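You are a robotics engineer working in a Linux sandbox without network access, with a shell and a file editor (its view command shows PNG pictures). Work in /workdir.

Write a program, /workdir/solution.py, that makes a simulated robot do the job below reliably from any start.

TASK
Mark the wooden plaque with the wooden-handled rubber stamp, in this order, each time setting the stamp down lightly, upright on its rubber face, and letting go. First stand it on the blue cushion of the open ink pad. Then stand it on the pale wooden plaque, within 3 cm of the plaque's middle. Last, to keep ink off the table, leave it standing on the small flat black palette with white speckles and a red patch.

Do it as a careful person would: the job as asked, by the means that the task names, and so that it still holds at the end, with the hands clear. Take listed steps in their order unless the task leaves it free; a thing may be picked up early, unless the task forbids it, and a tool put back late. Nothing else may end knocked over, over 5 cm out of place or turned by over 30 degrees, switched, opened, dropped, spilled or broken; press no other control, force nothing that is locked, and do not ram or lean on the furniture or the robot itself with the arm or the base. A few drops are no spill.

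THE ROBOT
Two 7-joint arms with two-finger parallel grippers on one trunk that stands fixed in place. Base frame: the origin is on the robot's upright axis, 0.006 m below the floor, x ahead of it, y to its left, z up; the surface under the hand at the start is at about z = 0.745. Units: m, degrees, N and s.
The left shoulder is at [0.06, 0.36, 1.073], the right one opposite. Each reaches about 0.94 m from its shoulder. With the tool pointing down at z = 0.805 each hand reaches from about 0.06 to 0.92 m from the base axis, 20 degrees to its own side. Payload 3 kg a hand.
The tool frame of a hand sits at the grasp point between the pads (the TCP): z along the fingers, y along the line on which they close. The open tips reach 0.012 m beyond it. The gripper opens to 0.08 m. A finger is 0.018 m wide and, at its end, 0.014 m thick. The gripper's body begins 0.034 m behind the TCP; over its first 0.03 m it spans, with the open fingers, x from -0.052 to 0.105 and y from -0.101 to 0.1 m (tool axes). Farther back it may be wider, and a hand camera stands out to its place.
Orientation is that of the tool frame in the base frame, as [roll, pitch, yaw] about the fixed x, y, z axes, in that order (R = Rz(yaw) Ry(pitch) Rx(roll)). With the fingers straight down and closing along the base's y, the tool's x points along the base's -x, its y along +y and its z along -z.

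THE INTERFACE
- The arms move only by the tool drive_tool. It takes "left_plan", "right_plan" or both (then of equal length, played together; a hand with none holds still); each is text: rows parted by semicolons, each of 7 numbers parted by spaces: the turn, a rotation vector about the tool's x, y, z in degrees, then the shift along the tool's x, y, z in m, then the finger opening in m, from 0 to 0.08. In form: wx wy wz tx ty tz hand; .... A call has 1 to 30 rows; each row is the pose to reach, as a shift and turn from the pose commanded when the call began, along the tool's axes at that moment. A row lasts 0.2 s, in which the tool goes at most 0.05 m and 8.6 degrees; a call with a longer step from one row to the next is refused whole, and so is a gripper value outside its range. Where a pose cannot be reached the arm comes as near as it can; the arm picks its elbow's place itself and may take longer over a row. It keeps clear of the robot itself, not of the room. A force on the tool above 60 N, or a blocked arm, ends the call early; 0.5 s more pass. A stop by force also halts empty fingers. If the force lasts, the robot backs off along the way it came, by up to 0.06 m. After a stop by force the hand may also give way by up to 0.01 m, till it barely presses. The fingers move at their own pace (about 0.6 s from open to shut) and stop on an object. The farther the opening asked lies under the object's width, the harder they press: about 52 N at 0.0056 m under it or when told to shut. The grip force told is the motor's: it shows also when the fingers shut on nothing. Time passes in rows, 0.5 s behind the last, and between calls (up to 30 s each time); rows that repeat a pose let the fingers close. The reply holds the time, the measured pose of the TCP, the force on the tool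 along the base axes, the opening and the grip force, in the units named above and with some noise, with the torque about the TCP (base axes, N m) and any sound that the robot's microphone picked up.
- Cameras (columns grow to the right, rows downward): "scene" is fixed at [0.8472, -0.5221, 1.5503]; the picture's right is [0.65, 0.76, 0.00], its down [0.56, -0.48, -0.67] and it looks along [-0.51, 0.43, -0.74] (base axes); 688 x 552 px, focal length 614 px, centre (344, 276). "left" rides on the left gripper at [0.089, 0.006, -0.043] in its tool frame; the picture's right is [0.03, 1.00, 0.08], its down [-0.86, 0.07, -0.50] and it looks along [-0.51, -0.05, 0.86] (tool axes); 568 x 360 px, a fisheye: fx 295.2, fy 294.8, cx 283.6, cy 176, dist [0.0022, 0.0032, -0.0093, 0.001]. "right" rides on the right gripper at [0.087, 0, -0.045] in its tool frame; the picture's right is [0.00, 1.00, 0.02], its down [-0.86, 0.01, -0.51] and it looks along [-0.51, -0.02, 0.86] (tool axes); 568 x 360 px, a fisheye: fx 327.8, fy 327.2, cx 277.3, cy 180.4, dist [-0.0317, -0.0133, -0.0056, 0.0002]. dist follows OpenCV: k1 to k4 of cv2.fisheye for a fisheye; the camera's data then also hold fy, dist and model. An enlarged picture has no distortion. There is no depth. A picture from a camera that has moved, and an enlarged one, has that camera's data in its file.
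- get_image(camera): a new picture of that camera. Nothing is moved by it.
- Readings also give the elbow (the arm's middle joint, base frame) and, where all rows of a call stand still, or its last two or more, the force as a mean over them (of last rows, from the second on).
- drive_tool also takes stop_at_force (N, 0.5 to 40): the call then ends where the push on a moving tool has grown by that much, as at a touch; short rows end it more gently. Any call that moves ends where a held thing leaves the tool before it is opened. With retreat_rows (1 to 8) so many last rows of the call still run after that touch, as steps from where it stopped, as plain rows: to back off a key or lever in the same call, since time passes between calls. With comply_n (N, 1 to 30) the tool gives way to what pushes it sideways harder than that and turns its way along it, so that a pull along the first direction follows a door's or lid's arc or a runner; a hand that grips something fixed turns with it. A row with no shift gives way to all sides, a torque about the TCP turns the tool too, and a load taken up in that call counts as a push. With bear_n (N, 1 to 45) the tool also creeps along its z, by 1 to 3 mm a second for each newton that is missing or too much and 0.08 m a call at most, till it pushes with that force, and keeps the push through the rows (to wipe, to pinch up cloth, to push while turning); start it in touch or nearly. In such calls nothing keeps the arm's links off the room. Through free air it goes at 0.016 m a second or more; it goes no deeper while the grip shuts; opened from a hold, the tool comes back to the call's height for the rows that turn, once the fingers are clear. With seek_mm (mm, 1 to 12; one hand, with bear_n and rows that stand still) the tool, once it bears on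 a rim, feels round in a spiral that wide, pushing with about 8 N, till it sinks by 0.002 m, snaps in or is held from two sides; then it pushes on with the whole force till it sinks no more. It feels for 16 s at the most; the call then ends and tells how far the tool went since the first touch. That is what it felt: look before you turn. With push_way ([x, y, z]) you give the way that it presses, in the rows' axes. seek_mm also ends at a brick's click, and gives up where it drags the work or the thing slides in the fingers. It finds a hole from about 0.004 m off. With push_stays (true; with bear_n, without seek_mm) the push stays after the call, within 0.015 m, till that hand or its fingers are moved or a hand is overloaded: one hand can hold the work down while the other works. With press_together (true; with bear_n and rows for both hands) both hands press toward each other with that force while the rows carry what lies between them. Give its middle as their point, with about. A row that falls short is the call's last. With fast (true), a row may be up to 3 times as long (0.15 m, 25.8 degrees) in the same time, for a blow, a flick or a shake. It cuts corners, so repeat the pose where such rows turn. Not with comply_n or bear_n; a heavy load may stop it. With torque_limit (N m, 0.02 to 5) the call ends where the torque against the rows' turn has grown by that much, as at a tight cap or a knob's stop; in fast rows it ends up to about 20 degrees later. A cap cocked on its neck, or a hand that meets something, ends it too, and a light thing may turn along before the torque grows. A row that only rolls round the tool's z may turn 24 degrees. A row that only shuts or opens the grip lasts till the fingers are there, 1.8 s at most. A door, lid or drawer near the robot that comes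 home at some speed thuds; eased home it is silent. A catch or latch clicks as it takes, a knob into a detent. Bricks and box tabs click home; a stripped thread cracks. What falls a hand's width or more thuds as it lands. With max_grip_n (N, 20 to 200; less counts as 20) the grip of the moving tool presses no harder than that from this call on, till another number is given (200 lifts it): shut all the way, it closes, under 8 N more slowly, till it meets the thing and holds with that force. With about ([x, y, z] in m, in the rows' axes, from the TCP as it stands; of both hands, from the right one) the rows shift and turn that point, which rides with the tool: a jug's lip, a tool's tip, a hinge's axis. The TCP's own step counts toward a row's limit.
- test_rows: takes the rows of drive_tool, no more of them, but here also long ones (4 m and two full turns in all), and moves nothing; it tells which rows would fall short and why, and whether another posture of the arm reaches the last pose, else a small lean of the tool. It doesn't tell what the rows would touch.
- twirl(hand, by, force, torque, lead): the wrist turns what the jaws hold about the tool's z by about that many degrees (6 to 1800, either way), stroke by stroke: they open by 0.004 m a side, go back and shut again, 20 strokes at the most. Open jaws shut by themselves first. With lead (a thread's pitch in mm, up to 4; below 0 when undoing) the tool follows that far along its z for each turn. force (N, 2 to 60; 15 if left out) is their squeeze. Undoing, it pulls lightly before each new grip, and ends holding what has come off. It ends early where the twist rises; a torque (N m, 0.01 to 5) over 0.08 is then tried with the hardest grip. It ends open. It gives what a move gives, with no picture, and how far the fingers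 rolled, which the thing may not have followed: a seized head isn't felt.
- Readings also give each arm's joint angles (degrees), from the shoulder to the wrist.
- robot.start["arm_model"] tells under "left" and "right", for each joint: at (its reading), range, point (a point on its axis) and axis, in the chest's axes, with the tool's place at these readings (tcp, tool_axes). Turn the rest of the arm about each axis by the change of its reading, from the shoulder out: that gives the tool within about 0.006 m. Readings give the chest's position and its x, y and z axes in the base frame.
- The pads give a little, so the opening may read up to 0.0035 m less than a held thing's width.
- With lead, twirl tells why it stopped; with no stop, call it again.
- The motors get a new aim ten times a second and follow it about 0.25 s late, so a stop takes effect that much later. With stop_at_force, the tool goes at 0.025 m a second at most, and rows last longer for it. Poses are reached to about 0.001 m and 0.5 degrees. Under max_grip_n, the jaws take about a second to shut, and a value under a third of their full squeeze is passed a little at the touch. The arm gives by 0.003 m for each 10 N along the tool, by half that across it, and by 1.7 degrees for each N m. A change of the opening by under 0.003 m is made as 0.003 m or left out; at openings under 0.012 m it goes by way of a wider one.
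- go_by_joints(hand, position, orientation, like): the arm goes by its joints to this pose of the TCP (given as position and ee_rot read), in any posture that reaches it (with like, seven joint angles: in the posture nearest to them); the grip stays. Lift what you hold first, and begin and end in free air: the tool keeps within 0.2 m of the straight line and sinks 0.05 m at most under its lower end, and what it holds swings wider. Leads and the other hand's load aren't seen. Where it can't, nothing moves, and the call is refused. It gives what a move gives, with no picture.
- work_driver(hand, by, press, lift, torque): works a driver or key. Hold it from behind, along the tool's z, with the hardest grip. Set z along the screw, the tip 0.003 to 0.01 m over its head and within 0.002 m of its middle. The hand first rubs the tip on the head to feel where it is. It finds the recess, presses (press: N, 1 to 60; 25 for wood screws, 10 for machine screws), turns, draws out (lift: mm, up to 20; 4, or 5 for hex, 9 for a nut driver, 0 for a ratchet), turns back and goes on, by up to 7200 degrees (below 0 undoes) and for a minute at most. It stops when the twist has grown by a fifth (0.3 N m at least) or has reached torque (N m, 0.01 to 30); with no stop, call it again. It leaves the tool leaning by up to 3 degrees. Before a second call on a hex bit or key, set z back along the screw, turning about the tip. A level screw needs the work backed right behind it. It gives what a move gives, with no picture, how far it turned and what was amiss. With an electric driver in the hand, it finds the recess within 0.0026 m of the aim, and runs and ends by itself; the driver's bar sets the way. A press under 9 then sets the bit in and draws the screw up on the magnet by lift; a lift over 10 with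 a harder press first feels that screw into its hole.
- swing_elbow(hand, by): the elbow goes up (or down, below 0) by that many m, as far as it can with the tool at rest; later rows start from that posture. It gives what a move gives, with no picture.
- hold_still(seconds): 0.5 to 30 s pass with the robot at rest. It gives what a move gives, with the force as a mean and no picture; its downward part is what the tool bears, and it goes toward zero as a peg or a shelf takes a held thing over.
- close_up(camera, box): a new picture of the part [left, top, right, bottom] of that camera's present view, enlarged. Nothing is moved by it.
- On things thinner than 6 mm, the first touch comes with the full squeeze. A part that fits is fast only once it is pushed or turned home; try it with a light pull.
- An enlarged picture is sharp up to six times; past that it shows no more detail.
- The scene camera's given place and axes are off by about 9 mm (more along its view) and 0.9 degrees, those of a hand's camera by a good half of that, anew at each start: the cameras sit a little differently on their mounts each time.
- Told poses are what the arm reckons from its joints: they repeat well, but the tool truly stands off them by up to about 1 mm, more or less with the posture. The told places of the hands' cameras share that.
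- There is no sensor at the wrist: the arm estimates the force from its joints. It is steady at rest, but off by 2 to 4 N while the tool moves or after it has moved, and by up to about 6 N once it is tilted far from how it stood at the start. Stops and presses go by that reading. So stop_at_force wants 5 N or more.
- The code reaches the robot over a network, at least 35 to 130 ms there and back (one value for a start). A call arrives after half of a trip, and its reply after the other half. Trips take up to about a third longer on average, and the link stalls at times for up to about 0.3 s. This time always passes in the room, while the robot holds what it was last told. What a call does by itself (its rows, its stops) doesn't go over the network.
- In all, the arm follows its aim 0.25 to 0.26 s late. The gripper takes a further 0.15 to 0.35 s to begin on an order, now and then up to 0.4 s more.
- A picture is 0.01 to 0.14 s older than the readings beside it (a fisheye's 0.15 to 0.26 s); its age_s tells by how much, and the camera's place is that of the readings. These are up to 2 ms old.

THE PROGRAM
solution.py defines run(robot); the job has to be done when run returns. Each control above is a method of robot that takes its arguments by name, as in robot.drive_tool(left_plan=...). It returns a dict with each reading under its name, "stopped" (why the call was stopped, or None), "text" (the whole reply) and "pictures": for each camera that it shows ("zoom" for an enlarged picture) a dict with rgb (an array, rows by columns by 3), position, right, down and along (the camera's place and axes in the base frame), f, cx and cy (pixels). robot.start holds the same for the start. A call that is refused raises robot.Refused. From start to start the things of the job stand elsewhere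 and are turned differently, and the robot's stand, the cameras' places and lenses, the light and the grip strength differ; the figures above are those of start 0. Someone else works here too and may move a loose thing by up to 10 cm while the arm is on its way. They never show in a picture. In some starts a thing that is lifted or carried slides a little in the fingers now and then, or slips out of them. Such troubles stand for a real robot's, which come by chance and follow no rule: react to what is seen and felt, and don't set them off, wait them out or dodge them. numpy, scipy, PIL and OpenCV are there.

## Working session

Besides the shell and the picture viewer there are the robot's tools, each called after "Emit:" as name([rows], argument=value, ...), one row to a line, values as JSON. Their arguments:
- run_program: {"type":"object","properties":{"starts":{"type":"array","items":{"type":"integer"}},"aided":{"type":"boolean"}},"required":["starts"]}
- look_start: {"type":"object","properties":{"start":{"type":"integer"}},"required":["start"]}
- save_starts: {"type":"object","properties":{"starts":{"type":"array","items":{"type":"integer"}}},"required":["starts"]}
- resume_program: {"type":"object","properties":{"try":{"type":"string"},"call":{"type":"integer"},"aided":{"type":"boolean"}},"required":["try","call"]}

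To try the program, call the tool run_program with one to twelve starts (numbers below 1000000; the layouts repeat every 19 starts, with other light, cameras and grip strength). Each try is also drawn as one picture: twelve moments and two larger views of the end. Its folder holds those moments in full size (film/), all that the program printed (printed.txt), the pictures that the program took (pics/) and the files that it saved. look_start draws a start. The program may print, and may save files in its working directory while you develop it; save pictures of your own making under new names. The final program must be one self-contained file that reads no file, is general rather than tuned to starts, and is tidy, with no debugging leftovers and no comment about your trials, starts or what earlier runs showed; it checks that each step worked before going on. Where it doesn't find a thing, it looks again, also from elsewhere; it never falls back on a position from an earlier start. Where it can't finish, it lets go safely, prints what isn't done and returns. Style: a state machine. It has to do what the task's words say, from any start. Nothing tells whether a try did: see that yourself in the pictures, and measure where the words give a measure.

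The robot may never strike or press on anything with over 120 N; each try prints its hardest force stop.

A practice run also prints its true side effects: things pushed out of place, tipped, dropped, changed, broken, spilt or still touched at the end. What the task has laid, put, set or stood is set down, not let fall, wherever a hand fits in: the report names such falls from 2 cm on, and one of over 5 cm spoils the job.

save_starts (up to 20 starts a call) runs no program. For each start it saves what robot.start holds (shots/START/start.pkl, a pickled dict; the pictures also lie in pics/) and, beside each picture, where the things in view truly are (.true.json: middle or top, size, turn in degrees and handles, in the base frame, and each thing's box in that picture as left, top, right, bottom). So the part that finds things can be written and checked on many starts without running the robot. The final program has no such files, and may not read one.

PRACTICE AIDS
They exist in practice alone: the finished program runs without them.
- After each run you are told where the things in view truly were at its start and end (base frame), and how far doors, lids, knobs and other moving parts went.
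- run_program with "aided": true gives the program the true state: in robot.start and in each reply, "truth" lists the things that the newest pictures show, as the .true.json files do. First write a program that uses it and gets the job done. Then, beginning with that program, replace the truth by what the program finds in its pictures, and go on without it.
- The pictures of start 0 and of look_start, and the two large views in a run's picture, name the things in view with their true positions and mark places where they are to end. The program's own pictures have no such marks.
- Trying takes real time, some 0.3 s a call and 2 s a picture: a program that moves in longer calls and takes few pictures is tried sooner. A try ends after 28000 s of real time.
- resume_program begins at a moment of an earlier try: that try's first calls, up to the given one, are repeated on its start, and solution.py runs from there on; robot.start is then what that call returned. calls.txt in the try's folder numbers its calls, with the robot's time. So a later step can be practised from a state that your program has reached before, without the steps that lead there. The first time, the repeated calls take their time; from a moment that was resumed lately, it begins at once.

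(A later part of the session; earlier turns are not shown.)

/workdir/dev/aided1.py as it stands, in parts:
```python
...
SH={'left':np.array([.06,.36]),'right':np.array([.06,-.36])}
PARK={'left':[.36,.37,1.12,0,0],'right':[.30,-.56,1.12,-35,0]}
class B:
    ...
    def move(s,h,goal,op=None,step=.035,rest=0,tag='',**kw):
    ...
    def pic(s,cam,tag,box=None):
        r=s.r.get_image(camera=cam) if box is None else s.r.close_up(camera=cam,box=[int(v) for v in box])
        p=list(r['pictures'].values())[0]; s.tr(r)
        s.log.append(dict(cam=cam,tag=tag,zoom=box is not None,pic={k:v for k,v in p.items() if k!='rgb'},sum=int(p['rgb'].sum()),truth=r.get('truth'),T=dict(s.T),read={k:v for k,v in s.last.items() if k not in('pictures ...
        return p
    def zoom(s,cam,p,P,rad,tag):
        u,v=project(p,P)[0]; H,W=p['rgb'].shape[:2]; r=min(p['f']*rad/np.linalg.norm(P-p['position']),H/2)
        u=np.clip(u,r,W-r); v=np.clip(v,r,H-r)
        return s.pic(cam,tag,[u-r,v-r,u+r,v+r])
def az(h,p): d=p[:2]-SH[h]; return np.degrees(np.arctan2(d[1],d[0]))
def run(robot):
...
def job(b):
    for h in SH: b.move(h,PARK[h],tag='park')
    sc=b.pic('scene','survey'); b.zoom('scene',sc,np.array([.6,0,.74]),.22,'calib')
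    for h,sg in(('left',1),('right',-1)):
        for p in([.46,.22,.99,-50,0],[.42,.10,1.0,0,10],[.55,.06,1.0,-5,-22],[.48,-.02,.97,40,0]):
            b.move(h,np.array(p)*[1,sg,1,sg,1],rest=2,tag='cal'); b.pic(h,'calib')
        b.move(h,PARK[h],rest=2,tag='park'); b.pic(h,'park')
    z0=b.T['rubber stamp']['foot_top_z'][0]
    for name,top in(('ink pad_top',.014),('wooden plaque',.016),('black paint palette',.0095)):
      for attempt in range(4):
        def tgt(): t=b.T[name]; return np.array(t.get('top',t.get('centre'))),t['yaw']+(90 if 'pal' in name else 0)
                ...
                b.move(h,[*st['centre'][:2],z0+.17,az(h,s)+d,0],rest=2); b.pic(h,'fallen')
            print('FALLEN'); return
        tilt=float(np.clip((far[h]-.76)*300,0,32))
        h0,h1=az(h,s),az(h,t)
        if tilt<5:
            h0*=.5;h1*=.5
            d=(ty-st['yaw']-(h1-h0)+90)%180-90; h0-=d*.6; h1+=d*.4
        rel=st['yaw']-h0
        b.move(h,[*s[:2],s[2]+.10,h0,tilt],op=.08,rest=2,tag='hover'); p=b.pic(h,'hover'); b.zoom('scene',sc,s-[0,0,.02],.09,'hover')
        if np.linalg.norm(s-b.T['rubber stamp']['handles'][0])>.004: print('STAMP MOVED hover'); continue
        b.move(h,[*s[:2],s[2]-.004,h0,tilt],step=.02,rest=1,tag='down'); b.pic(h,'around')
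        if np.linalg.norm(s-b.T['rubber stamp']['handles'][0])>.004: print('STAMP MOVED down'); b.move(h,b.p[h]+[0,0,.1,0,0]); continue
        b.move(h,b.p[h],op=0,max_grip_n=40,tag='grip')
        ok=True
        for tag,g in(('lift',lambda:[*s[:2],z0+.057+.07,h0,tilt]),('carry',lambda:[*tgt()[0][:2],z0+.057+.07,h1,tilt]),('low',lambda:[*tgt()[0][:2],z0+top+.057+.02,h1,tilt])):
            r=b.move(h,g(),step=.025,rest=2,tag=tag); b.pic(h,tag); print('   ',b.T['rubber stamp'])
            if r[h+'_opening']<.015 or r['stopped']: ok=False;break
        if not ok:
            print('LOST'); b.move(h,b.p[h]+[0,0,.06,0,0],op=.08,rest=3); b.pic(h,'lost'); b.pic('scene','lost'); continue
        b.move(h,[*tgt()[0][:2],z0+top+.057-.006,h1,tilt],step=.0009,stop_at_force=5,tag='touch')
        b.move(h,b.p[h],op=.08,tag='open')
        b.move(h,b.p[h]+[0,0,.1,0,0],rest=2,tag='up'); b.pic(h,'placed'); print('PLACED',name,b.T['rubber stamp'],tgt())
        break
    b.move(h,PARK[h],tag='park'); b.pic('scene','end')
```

View /workdir/dev/v.png

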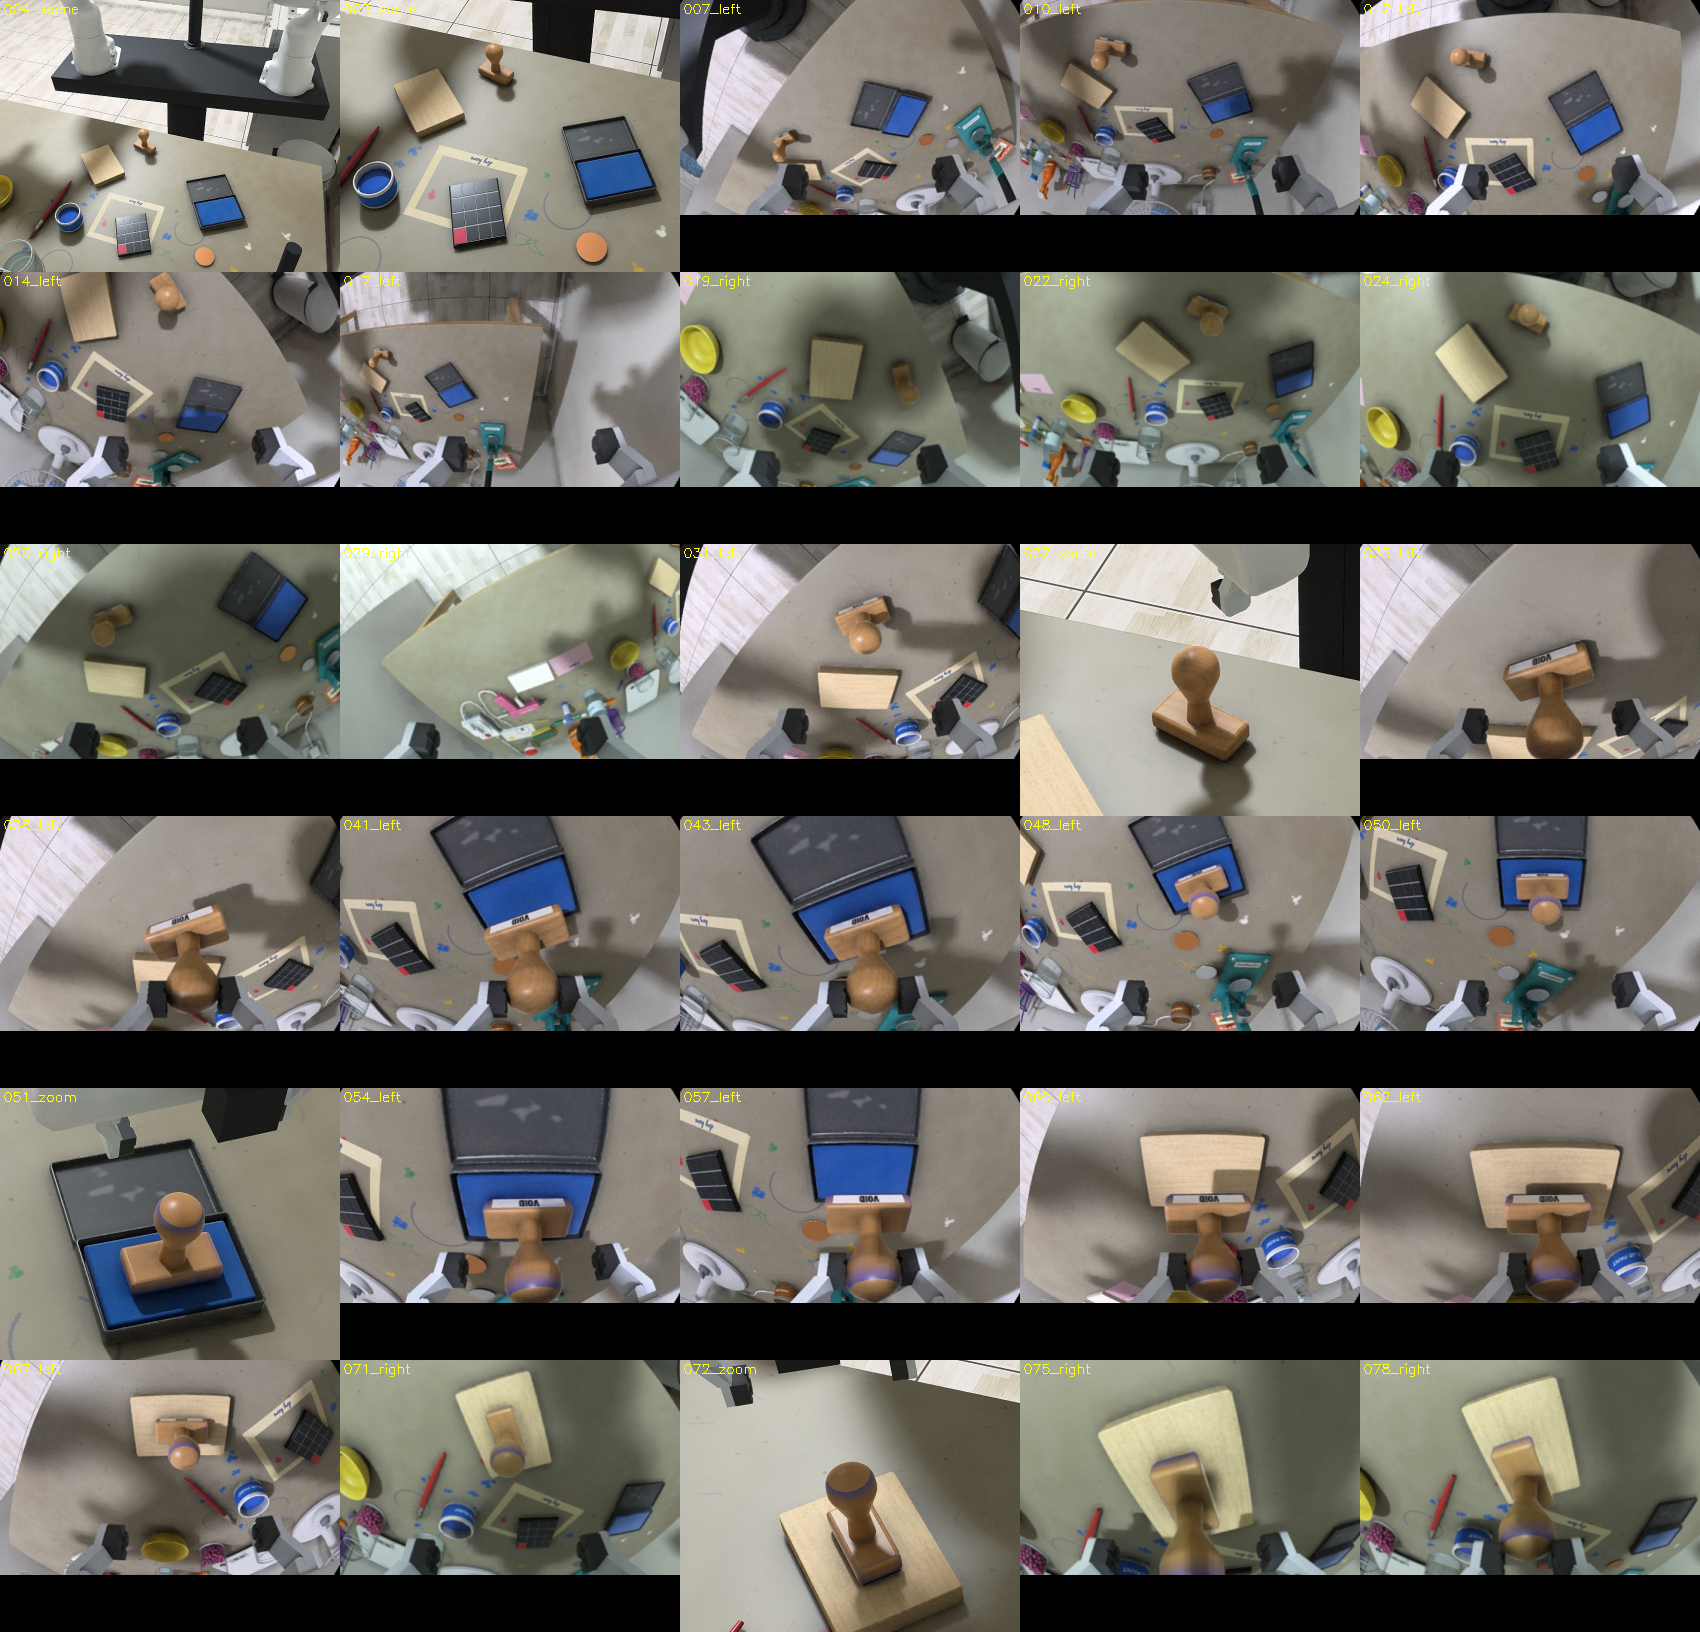

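```bash
cd /workdir; python - <<'EOF'
s=open('dev/aided1.py').read()
s=s.replace("'right':[.30,-.56,1.12,-35,0]","'right':[.33,-.50,1.08,-27,0]")
s=s.replace("def az(h,p):","""    def grip(s,h,op):
        s.op[h]=op
        for i in range(3):
            r=s.last=s.r.drive_tool(**{h+'_plan':';'.join(['0 0 0 0 0 0 %g'%op]*2)},max_grip_n=40)
            print('grip',r['clock'],r[h+'_opening'],r[h+'_grip_force'])
            if op>0 or r[h+'_grip_force']>10: break
LOG=open('log.txt','w')
def print(*a): LOG.write(' '.join(map(str,a))+'\\n'); LOG.flush()
np.set_printoptions(suppress=True)
def az(h,p):""")
s=s.replace("b.move(h,b.p[h],op=0,max_grip_n=40,tag='grip')","b.grip(h,0)").replace("b.move(h,b.p[h],op=.08,tag='open')","b.grip(h,.08)")
s=s.replace("; b.zoom('scene',sc,np.array([.6,0,.74]),.22,'calib')","").replace("b.zoom('scene',sc,s-[0,0,.02],.09,'hover')","b.zoom(h,p,s-[0,0,.02],.07,'hover')")
s=s.replace("    b.move(h,PARK[h],tag='park'); b.pic('scene','end')\n","""    rng=np.random.default_rng(int(sc['rgb'].sum()))
    s=np.array(b.T['rubber stamp']['handles'][0]); h0=b.p[h][3]
    b.move(h,[*s[:2],s[2]-.004,h0,b.p[h][4]],step=.02,rest=1); b.grip(h,0); b.move(h,b.p[h]+[0,0,.07,0,0])
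    A=np.array(b.T['wooden plaque']['centre']); C=np.array(b.T['ink pad_top']['top']); w=rng.uniform(0,.7) if h=='right' else rng.uniform(.3,1)
    t=A+(C-A)*w; t[0]=max(t[0],(A[0]+C[0])/2,s[0]-.2)
    b.move(h,[*t[:2],z0+.125,az(h,t)+rng.uniform(-60,60),0]); b.move(h,b.p[h]+[0,0,-.025,0,-38],rest=2); b.pic(h,'tipped'); b.grip(h,.08)
    b.move(h,[*t[:2],z0+.2,b.p[h][3],0],rest=2); b.pic(h,'fallen'); b.pic('scene','fallen'); st=b.T['rubber stamp']; print('TIPPED',st); s=np.array(st['centre'])
    for d in(-45,45):
        b.move(h,[*s[:2],z0+.16,az(h,s)+d,0],rest=2); b.pic(h,'fallen')
    b.move(h,PARK[h]); b.pic('scene','end',[0,0,50,50])
""")
open('dev/aided2.py','w').write(s)
EOF
cp dev/aided2.py solution.py
```

```text
(no output)
```

Emit:
run_program(starts=[0,1,2,4,6,7,8,9,10,11,13,14], aided=true)

```text
start 0: the program ran to its end; ended at 58 s after 44 calls; force stops 0; side effects: stamp tipped; picture: runs/004_start0/film.png
truly, at the start (base frame, m): rubber stamp middle [0.565, 0.014, 0.784], turned -72.0 degrees; ink pad top [0.417, 0.238, 0.759], turned 45.0 degrees; wooden plaque middle [0.43, -0.385, 0.753], turned -81.0 degrees; black paint palette middle [0.661, -0.019, 0.75], turned -148.0 degrees; embosser lever middle [0.786, 0.277, 0.888], turned to -65.0 degrees (shut -65.0, open 0.0); foiled card token middle [0.655, 0.162, 0.747], turned -104.0 degrees; paint pot middle [0.635, -0.161, 0.765], turned -110.0 degrees; foiled card token middle [0.763, 0.137, 0.747], turned -134.0 degrees; paint brush middle [0.666, -0.278, 0.751], turned -16.0 degrees; water jar middle [0.754, -0.192, 0.788], turned -115.0 degrees; ink pad middle [0.391, 0.264, 0.754], turned 45.0 degrees; yellow bowl middle [0.661, -0.398, 0.765], turned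 -151.0 degrees; varnish pot middle [0.923, 0.143, 0.768], turned -116.0 degrees; bottle cap middle [0.74, -0.473, 0.919], turned -127.0 degrees; bead jar middle [0.779, -0.363, 0.793], turned -92.0 degrees; water bottle middle [0.74, -0.473, 0.834], turned -127.0 degrees
truly, at the end (base frame, m): rubber stamp middle [0.622, -0.075, 0.768], turned 128.0 degrees; ink pad top [0.417, 0.238, 0.759], turned 45.0 degrees; wooden plaque middle [0.43, -0.385, 0.753], turned -81.0 degrees; black paint palette middle [0.661, -0.019, 0.75], turned -148.0 degrees; paint pot middle [0.635, -0.161, 0.765], turned -110.0 degrees; water jar middle [0.754, -0.192, 0.788], turned -115.0 degrees; paint brush middle [0.666, -0.278, 0.751], turned -16.0 degrees; foiled card token middle [0.655, 0.162, 0.747], turned -104.0 degrees; foiled card token middle [0.763, 0.137, 0.747], turned -134.0 degrees; desk fan speed dial middle [0.918, -0.047, 0.793], turned to 0.0 degrees (shut 0.0, open 120.0); desk fan vanes middle [0.947, -0.048, 1.011], turned to 0.0 degrees (shut 0.0, open 180.0); bead jar middle [0.779, -0.363, 0.793], turned -92.0 degrees; yellow bowl middle [0.661, -0.398, 0.765], turned -151.0 degrees; desk fan middle [0.988, -0.049, 0.945], turned -92.0 degrees; ink pad middle [0.391, 0.264, 0.754], turned 45.0 degrees; embosser lever middle [0.786, 0.277, 0.888], turned to -65.0 degrees (shut -65.0, open 0.0)
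truly, parts that move: embosser lever turns from -65 (shut) to 0 (open) degrees: -65 at the start, -65 to -65 on the way, -65 at the end; desk fan vanes turns from 0 (shut) to 180 (open) degrees: 0 at the start, 0 to 0 on the way, 0 at the end; desk fan speed dial turns from 0 (shut) to 120 (open) degrees: 0 at the start, 0 to 0 on the way, 0 at the end

start 1: the program ran to its end; ended at 128 s after 87 calls; force stops 0; side effects: none; picture: runs/004_start1/film.png
truly, at the start (base frame, m): rubber stamp middle [0.484, -0.087, 0.788], turned -101.0 degrees; ink pad top [0.406, 0.008, 0.763], turned 86.0 degrees; wooden plaque middle [0.411, -0.233, 0.757], turned 161.0 degrees; black paint palette middle [0.648, -0.075, 0.754], turned 38.0 degrees; ink pad middle [0.37, 0.011, 0.757], turned 86.0 degrees; bottle cap middle [0.734, -0.557, 0.923], turned -138.0 degrees; yellow bowl middle [0.567, -0.369, 0.768], turned -37.0 degrees; foiled card token middle [0.6, 0.166, 0.751], turned -62.0 degrees; glue stick cap middle [0.675, -0.614, 0.835], turned -67.0 degrees; bead jar middle [0.711, -0.35, 0.797], turned -67.0 degrees; index card middle [0.572, -0.551, 0.75], its own corners [[0.535, -0.487, 0.75], [0.534, -0.614, 0.75], [0.61, -0.615, 0.75], [0.611, -0.488, 0.75]], 100% lying open; water bottle middle [0.734, -0.557, 0.838], turned -138.0 degrees; paint brush middle [0.627, -0.27, 0.755], turned 0.0 degrees; foiled card token middle [0.717, 0.115, 0.751], turned -74.0 degrees; paint pot middle [0.598, -0.176, 0.769], turned -89.0 degrees; glue stick middle [0.675, -0.614, 0.794], turned -67.0 degrees
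truly, at the end (base frame, m): rubber stamp middle [0.443, -0.26, 0.804], turned -17.0 degrees; ink pad top [0.406, 0.008, 0.763], turned 86.0 degrees; wooden plaque middle [0.411, -0.233, 0.757], turned 161.0 degrees; black paint palette middle [0.648, -0.075, 0.754], turned 38.0 degrees; index card middle [0.572, -0.551, 0.75], its own corners [[0.535, -0.487, 0.75], [0.534, -0.614, 0.75], [0.61, -0.615, 0.75], [0.611, -0.488, 0.75]], 100% lying open; yellow bowl middle [0.567, -0.369, 0.768], turned -37.0 degrees; bottle cap middle [0.734, -0.557, 0.923], turned -138.0 degrees; glue stick cap middle [0.675, -0.614, 0.835], turned -67.0 degrees; index card pad middle [0.559, -0.685, 0.755], turned -98.0 degrees
truly, parts that move: embosser lever turns from -65 (shut) to 0 (open) degrees: -65 at the start, -65 to -65 on the way, -65 at the end; desk fan vanes turns from 0 (shut) to 180 (open) degrees: 0 at the start, 0 to 0 on the way, 0 at the end; desk fan speed dial turns from 0 (shut) to 120 (open) degrees: 0 at the start, 0 to 0 on the way, 0 at the end

start 2: the program ran to its end; ended at 58 s after 41 calls; force stops 0; side effects: stamp tipped; stamp was dropped, not set down; picture: runs/004_start2/film.png
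truly, at the start (base frame, m): rubber stamp middle [0.373, -0.077, 0.787], turned -96.0 degrees; ink pad top [0.39, 0.29, 0.762], turned -161.0 degrees; wooden plaque middle [0.395, -0.186, 0.756], turned 101.0 degrees; black paint palette middle [0.643, -0.05, 0.752], turned -24.0 degrees; foiled card token middle [0.666, 0.235, 0.75], turned -100.0 degrees; embosser lever middle [0.779, 0.264, 0.89], turned to -65.0 degrees (shut -65.0, open 0.0); ink pad middle [0.402, 0.256, 0.756], turned -161.0 degrees; foiled card token middle [0.765, 0.175, 0.75], turned -130.0 degrees; paint pot middle [0.706, -0.237, 0.768], turned -67.0 degrees; paint brush middle [0.692, -0.302, 0.753], turned -6.0 degrees; yellow bowl middle [0.648, -0.4, 0.767], turned -57.0 degrees; bottle cap middle [0.772, -0.523, 0.921], turned -128.0 degrees; water jar middle [0.804, -0.165, 0.79], turned -90.0 degrees; bead jar middle [0.81, -0.404, 0.795], turned -125.0 degrees; varnish pot middle [0.938, 0.144, 0.77], turned -63.0 degrees; water bottle middle [0.772, -0.523, 0.837], turned -128.0 degrees
truly, at the end (base frame, m): rubber stamp middle [0.436, -0.043, 0.763], turned -71.0 degrees; ink pad top [0.39, 0.29, 0.762], turned -161.0 degrees; wooden plaque middle [0.395, -0.186, 0.756], turned 101.0 degrees; black paint palette middle [0.643, -0.05, 0.752], turned -24.0 degrees; ink pad middle [0.402, 0.256, 0.756], turned -161.0 degrees; paint pot middle [0.706, -0.237, 0.768], turned -67.0 degrees; foiled card token middle [0.666, 0.235, 0.75], turned -100.0 degrees; paint brush middle [0.692, -0.302, 0.753], turned -6.0 degrees; water jar middle [0.804, -0.165, 0.79], turned -90.0 degrees; foiled card token middle [0.765, 0.175, 0.75], turned -130.0 degrees; yellow bowl middle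 [0.648, -0.4, 0.767], turned -57.0 degrees
truly, parts that move: embosser lever turns from -65 (shut) to 0 (open) degrees: -65 at the start, -65 to -65 on the way, -65 at the end; desk fan vanes turns from 0 (shut) to 180 (open) degrees: 0 at the start, 0 to 0 on the way, 0 at the end; desk fan speed dial turns from 0 (shut) to 120 (open) degrees: 0 at the start, 0 to 0 on the way, 0 at the end

start 4: the program ran to its end; ended at 133 s after 88 calls; force stops 0; side effects: stamp tipped; picture: runs/004_start4/film.png
truly, at the start (base frame, m): rubber stamp middle [0.525, -0.076, 0.782], turned -89.0 degrees; ink pad top [0.564, 0.056, 0.757], turned -63.0 degrees; wooden plaque middle [0.613, -0.372, 0.751], turned 91.0 degrees; black paint palette middle [0.747, -0.042, 0.748], turned 50.0 degrees; ink pad middle [0.596, 0.072, 0.751], turned -63.0 degrees; foiled card token middle [0.739, 0.168, 0.745], turned -142.0 degrees; yellow bowl middle [0.745, -0.465, 0.762], turned -107.0 degrees; embosser lever middle [0.891, 0.212, 0.886], turned to -65.0 degrees (shut -65.0, open 0.0); bottle cap middle [0.846, -0.559, 0.916], turned -68.0 degrees; paint pot middle [0.771, -0.268, 0.763], turned -123.0 degrees; index card middle [0.699, -0.599, 0.743], its own corners [[0.661, -0.535, 0.743], [0.661, -0.662, 0.743], [0.737, -0.662, 0.743], [0.737, -0.535, 0.743]], 100% lying open; paint brush middle [0.796, -0.336, 0.748], turned 0.0 degrees; bead jar middle [0.84, -0.4, 0.79], turned -102.0 degrees; foiled card token middle [0.85, 0.131, 0.745], turned -86.0 degrees; water bottle middle [0.846, -0.559, 0.832], turned -68.0 degrees
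truly, at the end (base frame, m): rubber stamp middle [0.61, -0.147, 0.758], turned -114.0 degrees; ink pad top [0.564, 0.056, 0.757], turned -63.0 degrees; wooden plaque middle [0.613, -0.372, 0.751], turned 91.0 degrees; black paint palette middle [0.747, -0.042, 0.748], turned 50.0 degrees
truly, parts that move: embosser lever turns from -65 (shut) to 0 (open) degrees: -65 at the start, -65 to -65 on the way, -65 at the end; kitchen scale tare button slides from 0 (shut) to 2 (open) mm: -0 at the start, -0 to -0 on the way, -0 at the end; desk fan speed dial turns from 0 (shut) to 120 (open) degrees: 0 at the start, 0 to 0 on the way, 0 at the end; desk fan vanes turns from 0 (shut) to 180 (open) degrees: 0 at the start, 0 to 0 on the way, 0 at the end

start 6: the program ran to its end; ended at 84 s after 60 calls; force stops 0; side effects: stamp tipped; picture: runs/004_start6/film.png
truly, at the start (base frame, m): rubber stamp middle [0.452, 0.021, 0.778], turned -89.0 degrees; ink pad top [0.568, 0.37, 0.753], turned -171.0 degrees; wooden plaque middle [0.496, -0.359, 0.747], turned -106.0 degrees; black paint palette middle [0.735, 0.065, 0.744], turned 68.0 degrees; embosser lever middle [0.796, 0.315, 0.882], turned to -65.0 degrees (shut -65.0, open 0.0); ink pad middle [0.574, 0.335, 0.747], turned -171.0 degrees; paint pot middle [0.722, -0.142, 0.759], turned -96.0 degrees; foiled card token middle [0.714, 0.164, 0.741], turned -91.0 degrees; paint brush middle [0.731, -0.223, 0.745], turned -28.0 degrees; water jar middle [0.813, -0.129, 0.782], turned -107.0 degrees; foiled card token middle [0.777, 0.197, 0.741], turned -97.0 degrees; bottle cap middle [0.85, -0.413, 0.913], turned -53.0 degrees; yellow bowl middle [0.742, -0.375, 0.759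], turned -33.0 degrees; bead jar middle [0.866, -0.285, 0.787], turned -77.0 degrees; varnish pot middle [0.867, 0.213, 0.762], turned -51.0 degrees; water bottle middle [0.85, -0.413, 0.828], turned -53.0 degrees
truly, at the end (base frame, m): rubber stamp middle [0.461, -0.125, 0.755], turned -55.0 degrees; ink pad top [0.569, 0.37, 0.754], turned -171.0 degrees; wooden plaque middle [0.496, -0.359, 0.747], turned -106.0 degrees; black paint palette middle [0.735, 0.065, 0.744], turned 68.0 degrees; paint pot middle [0.722, -0.142, 0.759], turned -96.0 degrees; paint brush middle [0.731, -0.223, 0.745], turned -28.0 degrees; ink pad middle [0.574, 0.335, 0.748], turned -171.0 degrees; water jar middle [0.813, -0.129, 0.782], turned -107.0 degrees; yellow bowl middle [0.742, -0.375, 0.759], turned -33.0 degrees; foiled card token middle [0.714, 0.164, 0.741], turned -91.0 degrees; embosser lever middle [0.796, 0.315, 0.882], turned to -65.0 degrees (shut -65.0, open 0.0)
truly, parts that move: embosser lever turns from -65 (shut) to 0 (open) degrees: -65 at the start, -65 to -65 on the way, -65 at the end; desk fan vanes turns from 0 (shut) to 180 (open) degrees: 0 at the start, 0 to 0 on the way, 0 at the end

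start 7: the program ran to its end; ended at 130 s after 88 calls; force stops 0; side effects: stamp tipped; stamp was dropped, not set down; picture: runs/004_start7/film.png
truly, at the start (base frame, m): rubber stamp middle [0.353, -0.21, 0.776], turned -74.0 degrees; ink pad top [0.419, 0.188, 0.751], turned 121.0 degrees; wooden plaque middle [0.447, -0.122, 0.745], turned 127.0 degrees; black paint palette middle [0.565, -0.052, 0.741], turned 99.0 degrees; desk fan vanes middle [0.918, 0.043, 1.002], turned to 0.0 degrees (shut 0.0, open 180.0); embosser lever middle [0.724, 0.349, 0.879], turned to -65.0 degrees (shut -65.0, open 0.0); yellow bowl middle [0.653, -0.289, 0.756], turned -123.0 degrees; paint brush middle [0.653, -0.205, 0.742], turned 21.0 degrees; foiled card token middle [0.655, 0.206, 0.739], turned -130.0 degrees; paint pot middle [0.673, -0.134, 0.757], turned -85.0 degrees; varnish pot middle [0.807, 0.25, 0.759], turned -104.0 degrees; foiled card token middle [0.596, 0.278, 0.739], turned -98.0 degrees; index card middle [0.639, -0.48, 0.737], its own corners [[0.593, -0.422, 0.737], [0.61, -0.548, 0.737], [0.685, -0.538, 0.737], [0.669, -0.412, 0.737]], 100% lying open; desk fan speed dial middle [0.89, 0.04, 0.784], turned to 0.0 degrees (shut 0.0, open 120.0); bead jar middle [0.764, -0.326, 0.784], turned -98.0 degrees; water jar middle [0.75, -0.084, 0.779], turned -49.0 degrees
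truly, at the end (base frame, m): rubber stamp middle [0.04, -0.175, 0.068], turned -142.0 degrees; ink pad top [0.419, 0.188, 0.751], turned 121.0 degrees; wooden plaque middle [0.447, -0.122, 0.745], turned 127.0 degrees; black paint palette middle [0.566, -0.052, 0.741], turned 99.0 degrees; ink pad middle [0.389, 0.169, 0.745], turned 121.0 degrees; embosser lever middle [0.724, 0.349, 0.879], turned to -65.0 degrees (shut -65.0, open 0.0)
truly, parts that move: desk fan vanes turns from 0 (shut) to 180 (open) degrees: 0 at the start, 0 to 0 on the way, 0 at the end; embosser lever turns from -65 (shut) to 0 (open) degrees: -65 at the start, -65 to -65 on the way, -65 at the end; desk fan speed dial turns from 0 (shut) to 120 (open) degrees: 0 at the start, 0 to 0 on the way, 0 at the end; kitchen scale tare button slides from 0 (shut) to 2 (open) mm: -0 at the start, -0 to -0 on the way, -0 at the end

start 8: the program ran to its end; ended at 135 s after 88 calls; force stops 0; side effects: none; picture: runs/004_start8/film.png
truly, at the start (base frame, m): rubber stamp middle [0.337, 0.059, 0.77], turned -80.0 degrees; ink pad top [0.498, 0.168, 0.745], turned 42.0 degrees; wooden plaque middle [0.32, -0.145, 0.739], turned -167.0 degrees; black paint palette middle [0.613, -0.042, 0.736], turned 17.0 degrees; embosser lever middle [0.762, 0.248, 0.874], turned to -65.0 degrees (shut -65.0, open 0.0); paint pot middle [0.536, -0.18, 0.751], turned -51.0 degrees; foiled card token middle [0.635, 0.118, 0.733], turned -49.0 degrees; ink pad middle [0.474, 0.194, 0.739], turned 42.0 degrees; paint brush middle [0.649, -0.301, 0.736], turned 6.0 degrees; foiled card token middle [0.733, 0.177, 0.733], turned -93.0 degrees; water jar middle [0.752, -0.214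, 0.774], turned -125.0 degrees; yellow bowl middle [0.504, -0.39, 0.751], turned -125.0 degrees; bead jar middle [0.682, -0.39, 0.779], turned -110.0 degrees; varnish pot middle [0.837, 0.099, 0.754], turned -39.0 degrees; crayon stub middle [0.747, -0.438, 0.735], turned -97.0 degrees; desk fan vanes middle [0.893, -0.09, 0.996], turned to 0.0 degrees (shut 0.0, open 180.0)
truly, at the end (base frame, m): rubber stamp middle [0.37, 0.02, 0.77], turned 76.0 degrees; ink pad top [0.498, 0.168, 0.745], turned 42.0 degrees; wooden plaque middle [0.32, -0.145, 0.739], turned -167.0 degrees; black paint palette middle [0.613, -0.042, 0.736], turned 17.0 degrees; yellow bowl middle [0.504, -0.39, 0.751], turned -125.0 degrees; index card middle [0.517, -0.548, 0.731], its own corners [[0.483, -0.482, 0.731], [0.475, -0.609, 0.731], [0.551, -0.614, 0.731], [0.559, -0.487, 0.731]], 100% lying open; bottle cap middle [0.707, -0.559, 0.905], turned -74.0 degrees; glue stick cap middle [0.63, -0.62, 0.809], turned -104.0 degrees; index card pad middle [0.496, -0.681, 0.737], turned -101.0 degrees; ink pad middle [0.474, 0.194, 0.739], turned 42.0 degrees
truly, parts that move: embosser lever turns from -65 (shut) to 0 (open) degrees: -65 at the start, -65 to -65 on the way, -65 at the end; desk fan vanes turns from 0 (shut) to 180 (open) degrees: 0 at the start, 0 to 0 on the way, 0 at the end; desk fan speed dial turns from 0 (shut) to 120 (open) degrees: 0 at the start, 0 to 0 on the way, 0 at the end; kitchen scale tare button slides from 0 (shut) to 2 (open) mm: -0 at the start, -0 to -0 on the way, -0 at the end

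start 9: the program ran to its end; ended at 122 s after 87 calls; force stops 0; side effects: stamp tipped; stamp was dropped, not set down; picture: runs/004_start9/film.png
truly, at the start (base frame, m): rubber stamp middle [0.318, 0.214, 0.775], turned -76.0 degrees; ink pad top [0.387, 0.372, 0.75], turned -84.0 degrees; wooden plaque middle [0.419, -0.052, 0.744], turned 26.0 degrees; black paint palette middle [0.61, 0.092, 0.74], turned -146.0 degrees; embosser lever middle [0.696, 0.459, 0.879], turned to -65.0 degrees (shut -65.0, open 0.0); paint pot middle [0.657, -0.022, 0.756], turned -64.0 degrees; foiled card token middle [0.574, 0.4, 0.738], turned -109.0 degrees; ink pad middle [0.423, 0.376, 0.744], turned -84.0 degrees; water jar middle [0.777, -0.021, 0.778], turned -48.0 degrees; paint brush middle [0.686, -0.101, 0.741], turned -9.0 degrees; desk fan vanes middle [0.902, 0.161, 1.001], turned to 0.0 degrees (shut 0.0, open 180.0); foiled card token middle [0.651, 0.333, 0.738], turned -107.0 degrees; yellow bowl middle [0.618, -0.2, 0.756], turned -83.0 degrees; bead jar middle [0.783, -0.227, 0.783], turned -86.0 degrees; varnish pot middle [0.748, 0.384, 0.758], turned -137.0 degrees; desk fan speed dial middle [0.874, 0.158, 0.783], turned to 0.0 degrees (shut 0.0, open 120.0)
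truly, at the end (base frame, m): rubber stamp middle [0.5, 0.343, 0.755], turned -82.0 degrees; ink pad top [0.387, 0.372, 0.75], turned -84.0 degrees; wooden plaque middle [0.419, -0.052, 0.744], turned 26.0 degrees; black paint palette middle [0.61, 0.092, 0.74], turned -146.0 degrees; ink pad middle [0.423, 0.376, 0.744], turned -84.0 degrees; embosser lever middle [0.696, 0.459, 0.879], turned to -65.0 degrees (shut -65.0, open 0.0); foiled card token middle [0.574, 0.4, 0.738], turned -109.0 degrees
truly, parts that move: embosser lever turns from -65 (shut) to 0 (open) degrees: -65 at the start, -65 to -65 on the way, -65 at the end; desk fan vanes turns from 0 (shut) to 180 (open) degrees: 0 at the start, 0 to 0 on the way, 0 at the end; desk fan speed dial turns from 0 (shut) to 120 (open) degrees: 0 at the start, 0 to 0 on the way, 0 at the end; kitchen scale tare button slides from 0 (shut) to 2 (open) mm: -0 at the start, -0 to -0 on the way, -0 at the end

start 10: the program ran to its end; ended at 139 s after 88 calls; force stops 0; side effects: none; picture: runs/004_start10/film.png
truly, at the start (base frame, m): rubber stamp middle [0.369, -0.091, 0.773], turned -70.0 degrees; ink pad top [0.533, 0.305, 0.748], turned 55.0 degrees; wooden plaque middle [0.452, -0.274, 0.742], turned 147.0 degrees; black paint palette middle [0.57, 0.074, 0.739], turned 58.0 degrees; bottle cap middle [0.811, -0.342, 0.908], turned -112.0 degrees; yellow bowl middle [0.685, -0.298, 0.754], turned -133.0 degrees; water bottle middle [0.811, -0.342, 0.823], turned -112.0 degrees; ink pad middle [0.503, 0.325, 0.742], turned 55.0 degrees; bead jar middle [0.783, -0.254, 0.782], turned -115.0 degrees; foiled card token middle [0.623, 0.288, 0.736], turned -83.0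 degrees; index card middle [0.669, -0.435, 0.735], its own corners [[0.622, -0.378, 0.735], [0.641, -0.503, 0.735], [0.716, -0.492, 0.735], [0.697, -0.366, 0.735]], 100% lying open; foiled card token middle [0.681, 0.258, 0.736], turned -82.0 degrees; embosser lever middle [0.735, 0.396, 0.877], turned to -65.0 degrees (shut -65.0, open 0.0); glue stick cap middle [0.867, -0.442, 0.817], turned -108.0 degrees; paint brush middle [0.749, -0.166, 0.74], turned 7.0 degrees; glue stick middle [0.867, -0.442, 0.777], turned -108.0 degrees
truly, at the end (base frame, m): rubber stamp middle [0.444, 0.004, 0.773], turned 115.0 degrees; ink pad top [0.533, 0.305, 0.748], turned 55.0 degrees; wooden plaque middle [0.452, -0.274, 0.742], turned 147.0 degrees; black paint palette middle [0.57, 0.074, 0.739], turned 57.0 degrees; ink pad middle [0.503, 0.325, 0.742], turned 55.0 degrees; embosser lever middle [0.735, 0.396, 0.877], turned to -65.0 degrees (shut -65.0, open 0.0)
truly, parts that move: embosser lever turns from -65 (shut) to 0 (open) degrees: -65 at the start, -65 to -65 on the way, -65 at the end; desk fan vanes turns from 0 (shut) to 180 (open) degrees: 0 at the start, 0 to 0 on the way, 0 at the end; desk fan speed dial turns from 0 (shut) to 120 (open) degrees: 0 at the start, 0 to 0 on the way, 0 at the end

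start 11: the program ran to its end; ended at 135 s after 88 calls; force stops 0; side effects: none; picture: runs/004_start11/film.png
truly, at the start (base frame, m): rubber stamp middle [0.42, 0.059, 0.777], turned -80.0 degrees; ink pad top [0.379, 0.2, 0.752], turned -98.0 degrees; wooden plaque middle [0.421, -0.25, 0.746], turned 70.0 degrees; black paint palette middle [0.711, -0.122, 0.743], turned 126.0 degrees; embosser lever middle [0.783, 0.243, 0.881], turned to -65.0 degrees (shut -65.0, open 0.0); paint pot middle [0.616, -0.197, 0.758], turned -37.0 degrees; foiled card token middle [0.651, 0.142, 0.74], turned -91.0 degrees; yellow bowl middle [0.592, -0.4, 0.758], turned -83.0 degrees; paint brush middle [0.711, -0.323, 0.743], turned 4.0 degrees; foiled card token middle [0.766, 0.114, 0.74], turned -70.0 degrees; ink pad middle [0.414, 0.194, 0.746], turned -98.0 degrees; water jar middle [0.817, -0.235, 0.781], turned -91.0 degrees; bead jar middle [0.768, -0.421, 0.786], turned -94.0 degrees; varnish pot middle [0.928, 0.13, 0.761], turned -117.0 degrees; water bottle middle [0.8, -0.503, 0.827], turned -63.0 degrees; crayon stub middle [0.964, 0.29, 0.751], turned -95.0 degrees
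truly, at the end (base frame, m): rubber stamp middle [0.501, -0.117, 0.777], turned -101.0 degrees; ink pad top [0.379, 0.199, 0.752], turned -98.0 degrees; wooden plaque middle [0.421, -0.25, 0.746], turned 70.0 degrees; black paint palette middle [0.71, -0.122, 0.743], turned 126.0 degrees; ink pad middle [0.415, 0.194, 0.746], turned -98.0 degrees; yellow bowl middle [0.592, -0.4, 0.758], turned -83.0 degrees
truly, parts that move: embosser lever turns from -65 (shut) to 0 (open) degrees: -65 at the start, -65 to -65 on the way, -65 at the end; desk fan vanes turns from 0 (shut) to 180 (open) degrees: 0 at the start, 0 to 0 on the way, 0 at the end; desk fan speed dial turns from 0 (shut) to 120 (open) degrees: 0 at the start, 0 to 0 on the way, 0 at the end

start 13: the program ran to its end; ended at 139 s after 88 calls; force stops 0; side effects: stamp tipped; picture: runs/004_start13/film.png
truly, at the start (base frame, m): rubber stamp middle [0.58, 0.062, 0.777], turned -84.0 degrees; ink pad top [0.496, 0.292, 0.752], turned 150.0 degrees; wooden plaque middle [0.43, -0.301, 0.746], turned 162.0 degrees; black paint palette middle [0.629, -0.059, 0.743], turned -119.0 degrees; embosser lever middle [0.76, 0.265, 0.881], turned to -65.0 degrees (shut -65.0, open 0.0); paint pot middle [0.629, -0.163, 0.758], turned -111.0 degrees; paint brush middle [0.628, -0.291, 0.743], turned -53.0 degrees; yellow bowl middle [0.612, -0.425, 0.757], turned -57.0 degrees; water jar middle [0.763, -0.188, 0.78], turned -55.0 degrees; bead jar middle [0.744, -0.355, 0.785], turned -98.0 degrees; foiled card token middle [0.59, 0.221, 0.74], turned -36.0 degrees; ink pad middle [0.478, 0.26, 0.746], turned 150.0 degrees; bottle cap middle [0.729, -0.491, 0.911], turned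 -106.0 degrees; foiled card token middle [0.681, 0.136, 0.74], turned -102.0 degrees; water bottle middle [0.729, -0.491, 0.827], turned -106.0 degrees; crayon stub middle [0.8, -0.417, 0.742], turned -79.0 degrees
truly, at the end (base frame, m): rubber stamp middle [0.474, -0.143, 0.753], turned 65.0 degrees; ink pad top [0.496, 0.292, 0.752], turned 150.0 degrees; wooden plaque middle [0.43, -0.301, 0.746], turned 162.0 degrees; black paint palette middle [0.629, -0.059, 0.743], turned -119.0 degrees; ink pad middle [0.478, 0.26, 0.746], turned 150.0 degrees; index card middle [0.566, -0.546, 0.738], its own corners [[0.528, -0.482, 0.738], [0.528, -0.609, 0.738], [0.604, -0.609, 0.738], [0.604, -0.482, 0.738]], 100% lying open; yellow bowl middle [0.612, -0.425, 0.757], turned -57.0 degrees; glue stick cap middle [0.673, -0.611, 0.823], turned -37.0 degrees; index card pad middle [0.553, -0.68, 0.743], turned -97.0 degrees
truly, parts that move: embosser lever turns from -65 (shut) to 0 (open) degrees: -65 at the start, -65 to -65 on the way, -65 at the end; kitchen scale tare button slides from 0 (shut) to 2 (open) mm: -0 at the start, -0 to -0 on the way, -0 at the end; desk fan vanes turns from 0 (shut) to 180 (open) degrees: 0 at the start, 0 to 0 on the way, 0 at the end; desk fan speed dial turns from 0 (shut) to 120 (open) degrees: 0 at the start, 0 to 0 on the way, 0 at the end

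start 14: the program ran to its end; ended at 124 s after 87 calls; force stops 0; side effects: none; picture: runs/004_start14/film.png
truly, at the start (base frame, m): rubber stamp middle [0.6, 0.052, 0.775], turned -68.0 degrees; ink pad top [0.522, 0.416, 0.75], turned 122.0 degrees; wooden plaque middle [0.439, -0.192, 0.744], turned 97.0 degrees; black paint palette middle [0.671, 0.215, 0.741], turned -150.0 degrees; ink pad middle [0.491, 0.396, 0.744], turned 122.0 degrees; bottle cap middle [0.844, -0.234, 0.91], turned -135.0 degrees; yellow bowl middle [0.728, -0.135, 0.755], turned -41.0 degrees; embosser lever middle [0.779, 0.498, 0.879], turned to -65.0 degrees (shut -65.0, open 0.0); foiled card token middle [0.662, 0.437, 0.738], turned -140.0 degrees; paint brush middle [0.7, -0.026, 0.741], turned 15.0 degrees; paint pot middle [0.695, 0.041, 0.756], turned -73.0 degrees; water bottle middle [0.844, -0.234, 0.825], turned -135.0 degrees; bead jar middle [0.856, -0.108, 0.784], turned -78.0 degrees; index card middle [0.716, -0.333, 0.736], its own corners [[0.668, -0.276, 0.736], [0.688, -0.402, 0.736], [0.763, -0.39, 0.736], [0.744, -0.264, 0.736]], 100% lying open; foiled card token middle [0.798, 0.414, 0.738], turned -51.0 degrees; water jar middle [0.826, 0.087, 0.779], turned -35.0 degrees
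truly, at the end (base frame, m): rubber stamp middle [0.467, 0.202, 0.775], turned -110.0 degrees; ink pad top [0.522, 0.416, 0.75], turned 122.0 degrees; wooden plaque middle [0.439, -0.192, 0.744], turned 97.0 degrees; black paint palette middle [0.671, 0.215, 0.741], turned -150.0 degrees; ink pad middle [0.491, 0.396, 0.744], turned 122.0 degrees
truly, parts that move: embosser lever turns from -65 (shut) to 0 (open) degrees: -65 at the start, -65 to -65 on the way, -65 at the end; desk fan speed dial turns from 0 (shut) to 120 (open) degrees: 0 at the start, 0 to 0 on the way, 0 at the end; desk fan vanes turns from 0 (shut) to 180 (open) degrees: 0 at the start, 0 to 0 on the way, 0 at the end
```

```bash
cd /workdir; F() { sed -E "s/'size.*'yaw'/yaw/; s/\{'name': 'rubber stamp', //; s/ q \[[^]]*\]//; s/, 'box.*//; s/the force on the tool changed.*/touch/" | cut -c1-420; }; for d in runs/004_start*; do echo == $d; grep -E -B2 "LOST" $d/log.txt | F;  grep -E "MOVED|TIPPED|reach" $d/log.txt | F; grep -E "^(lift|carry|low)" $d/log.txt | sed -E 's/.* op ([0-9.]+) ([0-9.]+).*/\1/' | tr '\n' ' '; grep -E "^touch" $d/log.txt | sed -E 's/.*err \[ *[-0-9.]+ +[-0-9.]+ +([-0-9.]+).*/t\1/' | tr '\n' ' '; grep -E "^    " $d/log.txt | sed -E "s/.*'tilt': ([0-9]+).*/\1/" | tr '\n' ' '; echo; done; grep grip runs/004_start1/log.txt | head -4
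```

```text
== runs/004_start0
carry left 44.7 [  0.417   0.238   0.872 -37.744   0.   ] err [ 116.3 -175.3   -0.2   49.4    0.4] F [-1.2, 0.8, -0.2] op 0.0235 0.1 stopped in row 3 (left hand): the held thing left the tool; the commanded pose is now the measured one ['stopped in row 3 (left hand): the held thing left the tool; the commanded pose is now the measured one']
    'centre': [0.618, -0.069, 0.769], yaw: 134.0, 'tilt': 110, 'foot_top_z': [0.726, 0.812], 'handles': [[0.631, -0.086, 0.762]]}
LOST
0.0306 0.0235 0 110 
== runs/004_start1
TIPPED 'centre': [0.443, -0.26, 0.804], yaw: -17.0, 'tilt': 0, 'foot_top_z': [0.765, 0.843], 'handles': [[0.443, -0.26, 0.826]]}
0.0293 0.0293 0.0293 0.0302 0.0302 0.0302 0.0302 0.0302 0.0302 t7.5 t5.8 t5.9 1 1 1 0 0 0 0 0 0 
== runs/004_start10
TIPPED 'centre': [0.444, 0.004, 0.773], yaw: 115.0, 'tilt': 0, 'foot_top_z': [0.734, 0.812], 'handles': [[0.444, 0.004, 0.795]]}
0.0302 0.0302 0.0302 0.0304 0.0304 0.0304 0.0306 0.0306 0.0306 t6.6 t6. t5.4 0 0 0 0 0 0 0 0 0 
== runs/004_start11
TIPPED 'centre': [0.501, -0.117, 0.777], yaw: -101.0, 'tilt': 0, 'foot_top_z': [0.738, 0.816], 'handles': [[0.501, -0.117, 0.799]]}
0.0306 0.0306 0.0306 0.0303 0.0303 0.0303 0.0303 0.0303 0.0303 t5.8 t6.2 t6.2 0 0 0 1 1 1 0 0 0 
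== runs/004_start13
TIPPED 'centre': [0.474, -0.143, 0.753], yaw: 65.0, 'tilt': 89, 'foot_top_z': [0.737, 0.77], 'handles': [[0.494, -0.153, 0.754]]}
0.0296 0.0296 0.0296 0.03 0.03 0.03 0.03 0.03 0.03 t6.6 t5.9 t6.2 0 0 0 1 1 1 0 0 0 
== runs/004_start14
TIPPED 'centre': [0.467, 0.202, 0.775], yaw: -110.0, 'tilt': 0, 'foot_top_z': [0.736, 0.814], 'handles': [[0.467, 0.202, 0.797]]}
0.0306 0.0306 0.0306 0.0306 0.0305 0.0305 0.0305 0.0305 0.0305 t5.8 t6.1 t6.7 1 0 0 0 0 0 1 1 0 
== runs/004_start2
lift left 45.0 [ 0.373 -0.077  0.875 24.53   0.   ] err [-0.3  0.3  0.   0.1  0.1] F [1.1, 1.3, -1.4] op 0.0 22.6 stopped in row 4 (left hand): the held thing left the tool; the commanded pose is now the measured one ['stopped in row 4 (left hand): the held thing left the tool; the commanded pose is now the measured one']
    'centre': [0.439, -0.042, 0.769], yaw: -71.0, 'tilt': 80, 'foot_top_z': [0.746, 0.791], 'handles': [[0.46, -0.035, 0.773]]}
LOST
0.0 80 
== runs/004_start4
TIPPED 'centre': [0.61, -0.147, 0.758], yaw: -114.0, 'tilt': 89, 'foot_top_z': [0.742, 0.775], 'handles': [[0.63, -0.156, 0.759]]}
0.0299 0.0299 0.0299 0.0299 0.0299 0.0299 0.0296 0.0296 0.0296 t6.5 t6.7 t9.5 0 0 0 1 0 1 0 0 0 
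== runs/004_start6
carry left 70.4 [  0.496  -0.359   0.866 -58.767  24.26 ] err [ 28.  265.3  -0.9  22.1  -0.2] F [-1.1, 1.5, -0.1] op 0.0 33.1 stopped in row 20 (left hand): the held thing left the tool; the commanded pose is now the measured one ['stopped in row 20 (left hand): the held thing left the tool; the commanded pose is now the measured one']
    'centre': [0.461, -0.125, 0.755], yaw: -55.0, 'tilt': 89, 'foot_top_z': [0.739, 0.771], 'handles': [[0.443, -0.137, 0.755]]}
LOST
0.0304 0.0304 0.0304 0.03 0.0 t6.1 1 1 0 1 89 
== runs/004_start7
TIPPED 'centre': [0.04, -0.175, 0.068], yaw: -142.0, 'tilt': 108, 'foot_top_z': [0.027, 0.11], 'handles': [[0.056, -0.162, 0.061]]}
 right 128.4 [ 0.04  -0.175  0.897 51.17   0.   ] err [147.4  32.3  14.3 -12.2  -0.3] F [1.0, -1.0, -1.3] op 0.0799 0.0  ['right hand out of reach, approached as far as the arm can: row 8 (row 8: joint 2, 4 at its end (1 is at the shoulder); short by 0.013 m and 1.0 degrees)']
 right 129.4 [  0.04   -0.175   0.897 141.17    0.   ] err [143.1  33.1  14.3 -98.7  -0.7] F [2.1, -1.4, -1.0] op 0.0799 0.0  ['right hand out of reach, approached as far as the arm can: row 1 (row 1: joint 2, 4 at its end (1 is at the shoulder); short by 0.007 m and 3.0 degrees)']
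 right 130.3 [  0.33  -0.5    1.08 -27.     0.  ] err [-145.5  356.2 -166.5   68.9   -0.7] F [0.1, 0.1, -0.2] op 0.0799 0.1  ['right hand out of reach, approached as far as the arm can: row 1 (row 1: joint 2, 4 at its end (1 is at the shoulder); short by 0.029 m and 5.0 degrees)']
0.0302 0.0302 0.0302 0.0308 0.0308 0.0308 0.0302 0.0302 0.0302 t5.1 t4.8 t5.1 0 0 0 1 0 1 0 0 0 
== runs/004_start8
TIPPED 'centre': [0.37, 0.02, 0.77], yaw: 76.0, 'tilt': 0, 'foot_top_z': [0.731, 0.809], 'handles': [[0.37, 0.02, 0.792]]}
0.0303 0.0303 0.0303 0.0306 0.0306 0.0306 0.0303 0.0303 0.0303 t6.3 t5.9 t5.7 0 0 0 0 0 0 0 0 0 
== runs/004_start9
TIPPED 'centre': [0.5, 0.343, 0.755], yaw: -82.0, 'tilt': 99, 'foot_top_z': [0.729, 0.78], 'handles': [[0.521, 0.346, 0.751]]}
0.03 0.03 0.03 0.0297 0.0297 0.0297 0.03 0.0295 0.0295 t6.1 t6.8 t20.7 0 1 0 0 1 1 1 8 8 
grip 43.0 0.03 36.7
grip 55.4 0.0798 0.0
grip 64.6 0.0302 36.7
grip 78.5 0.08 0.1
```

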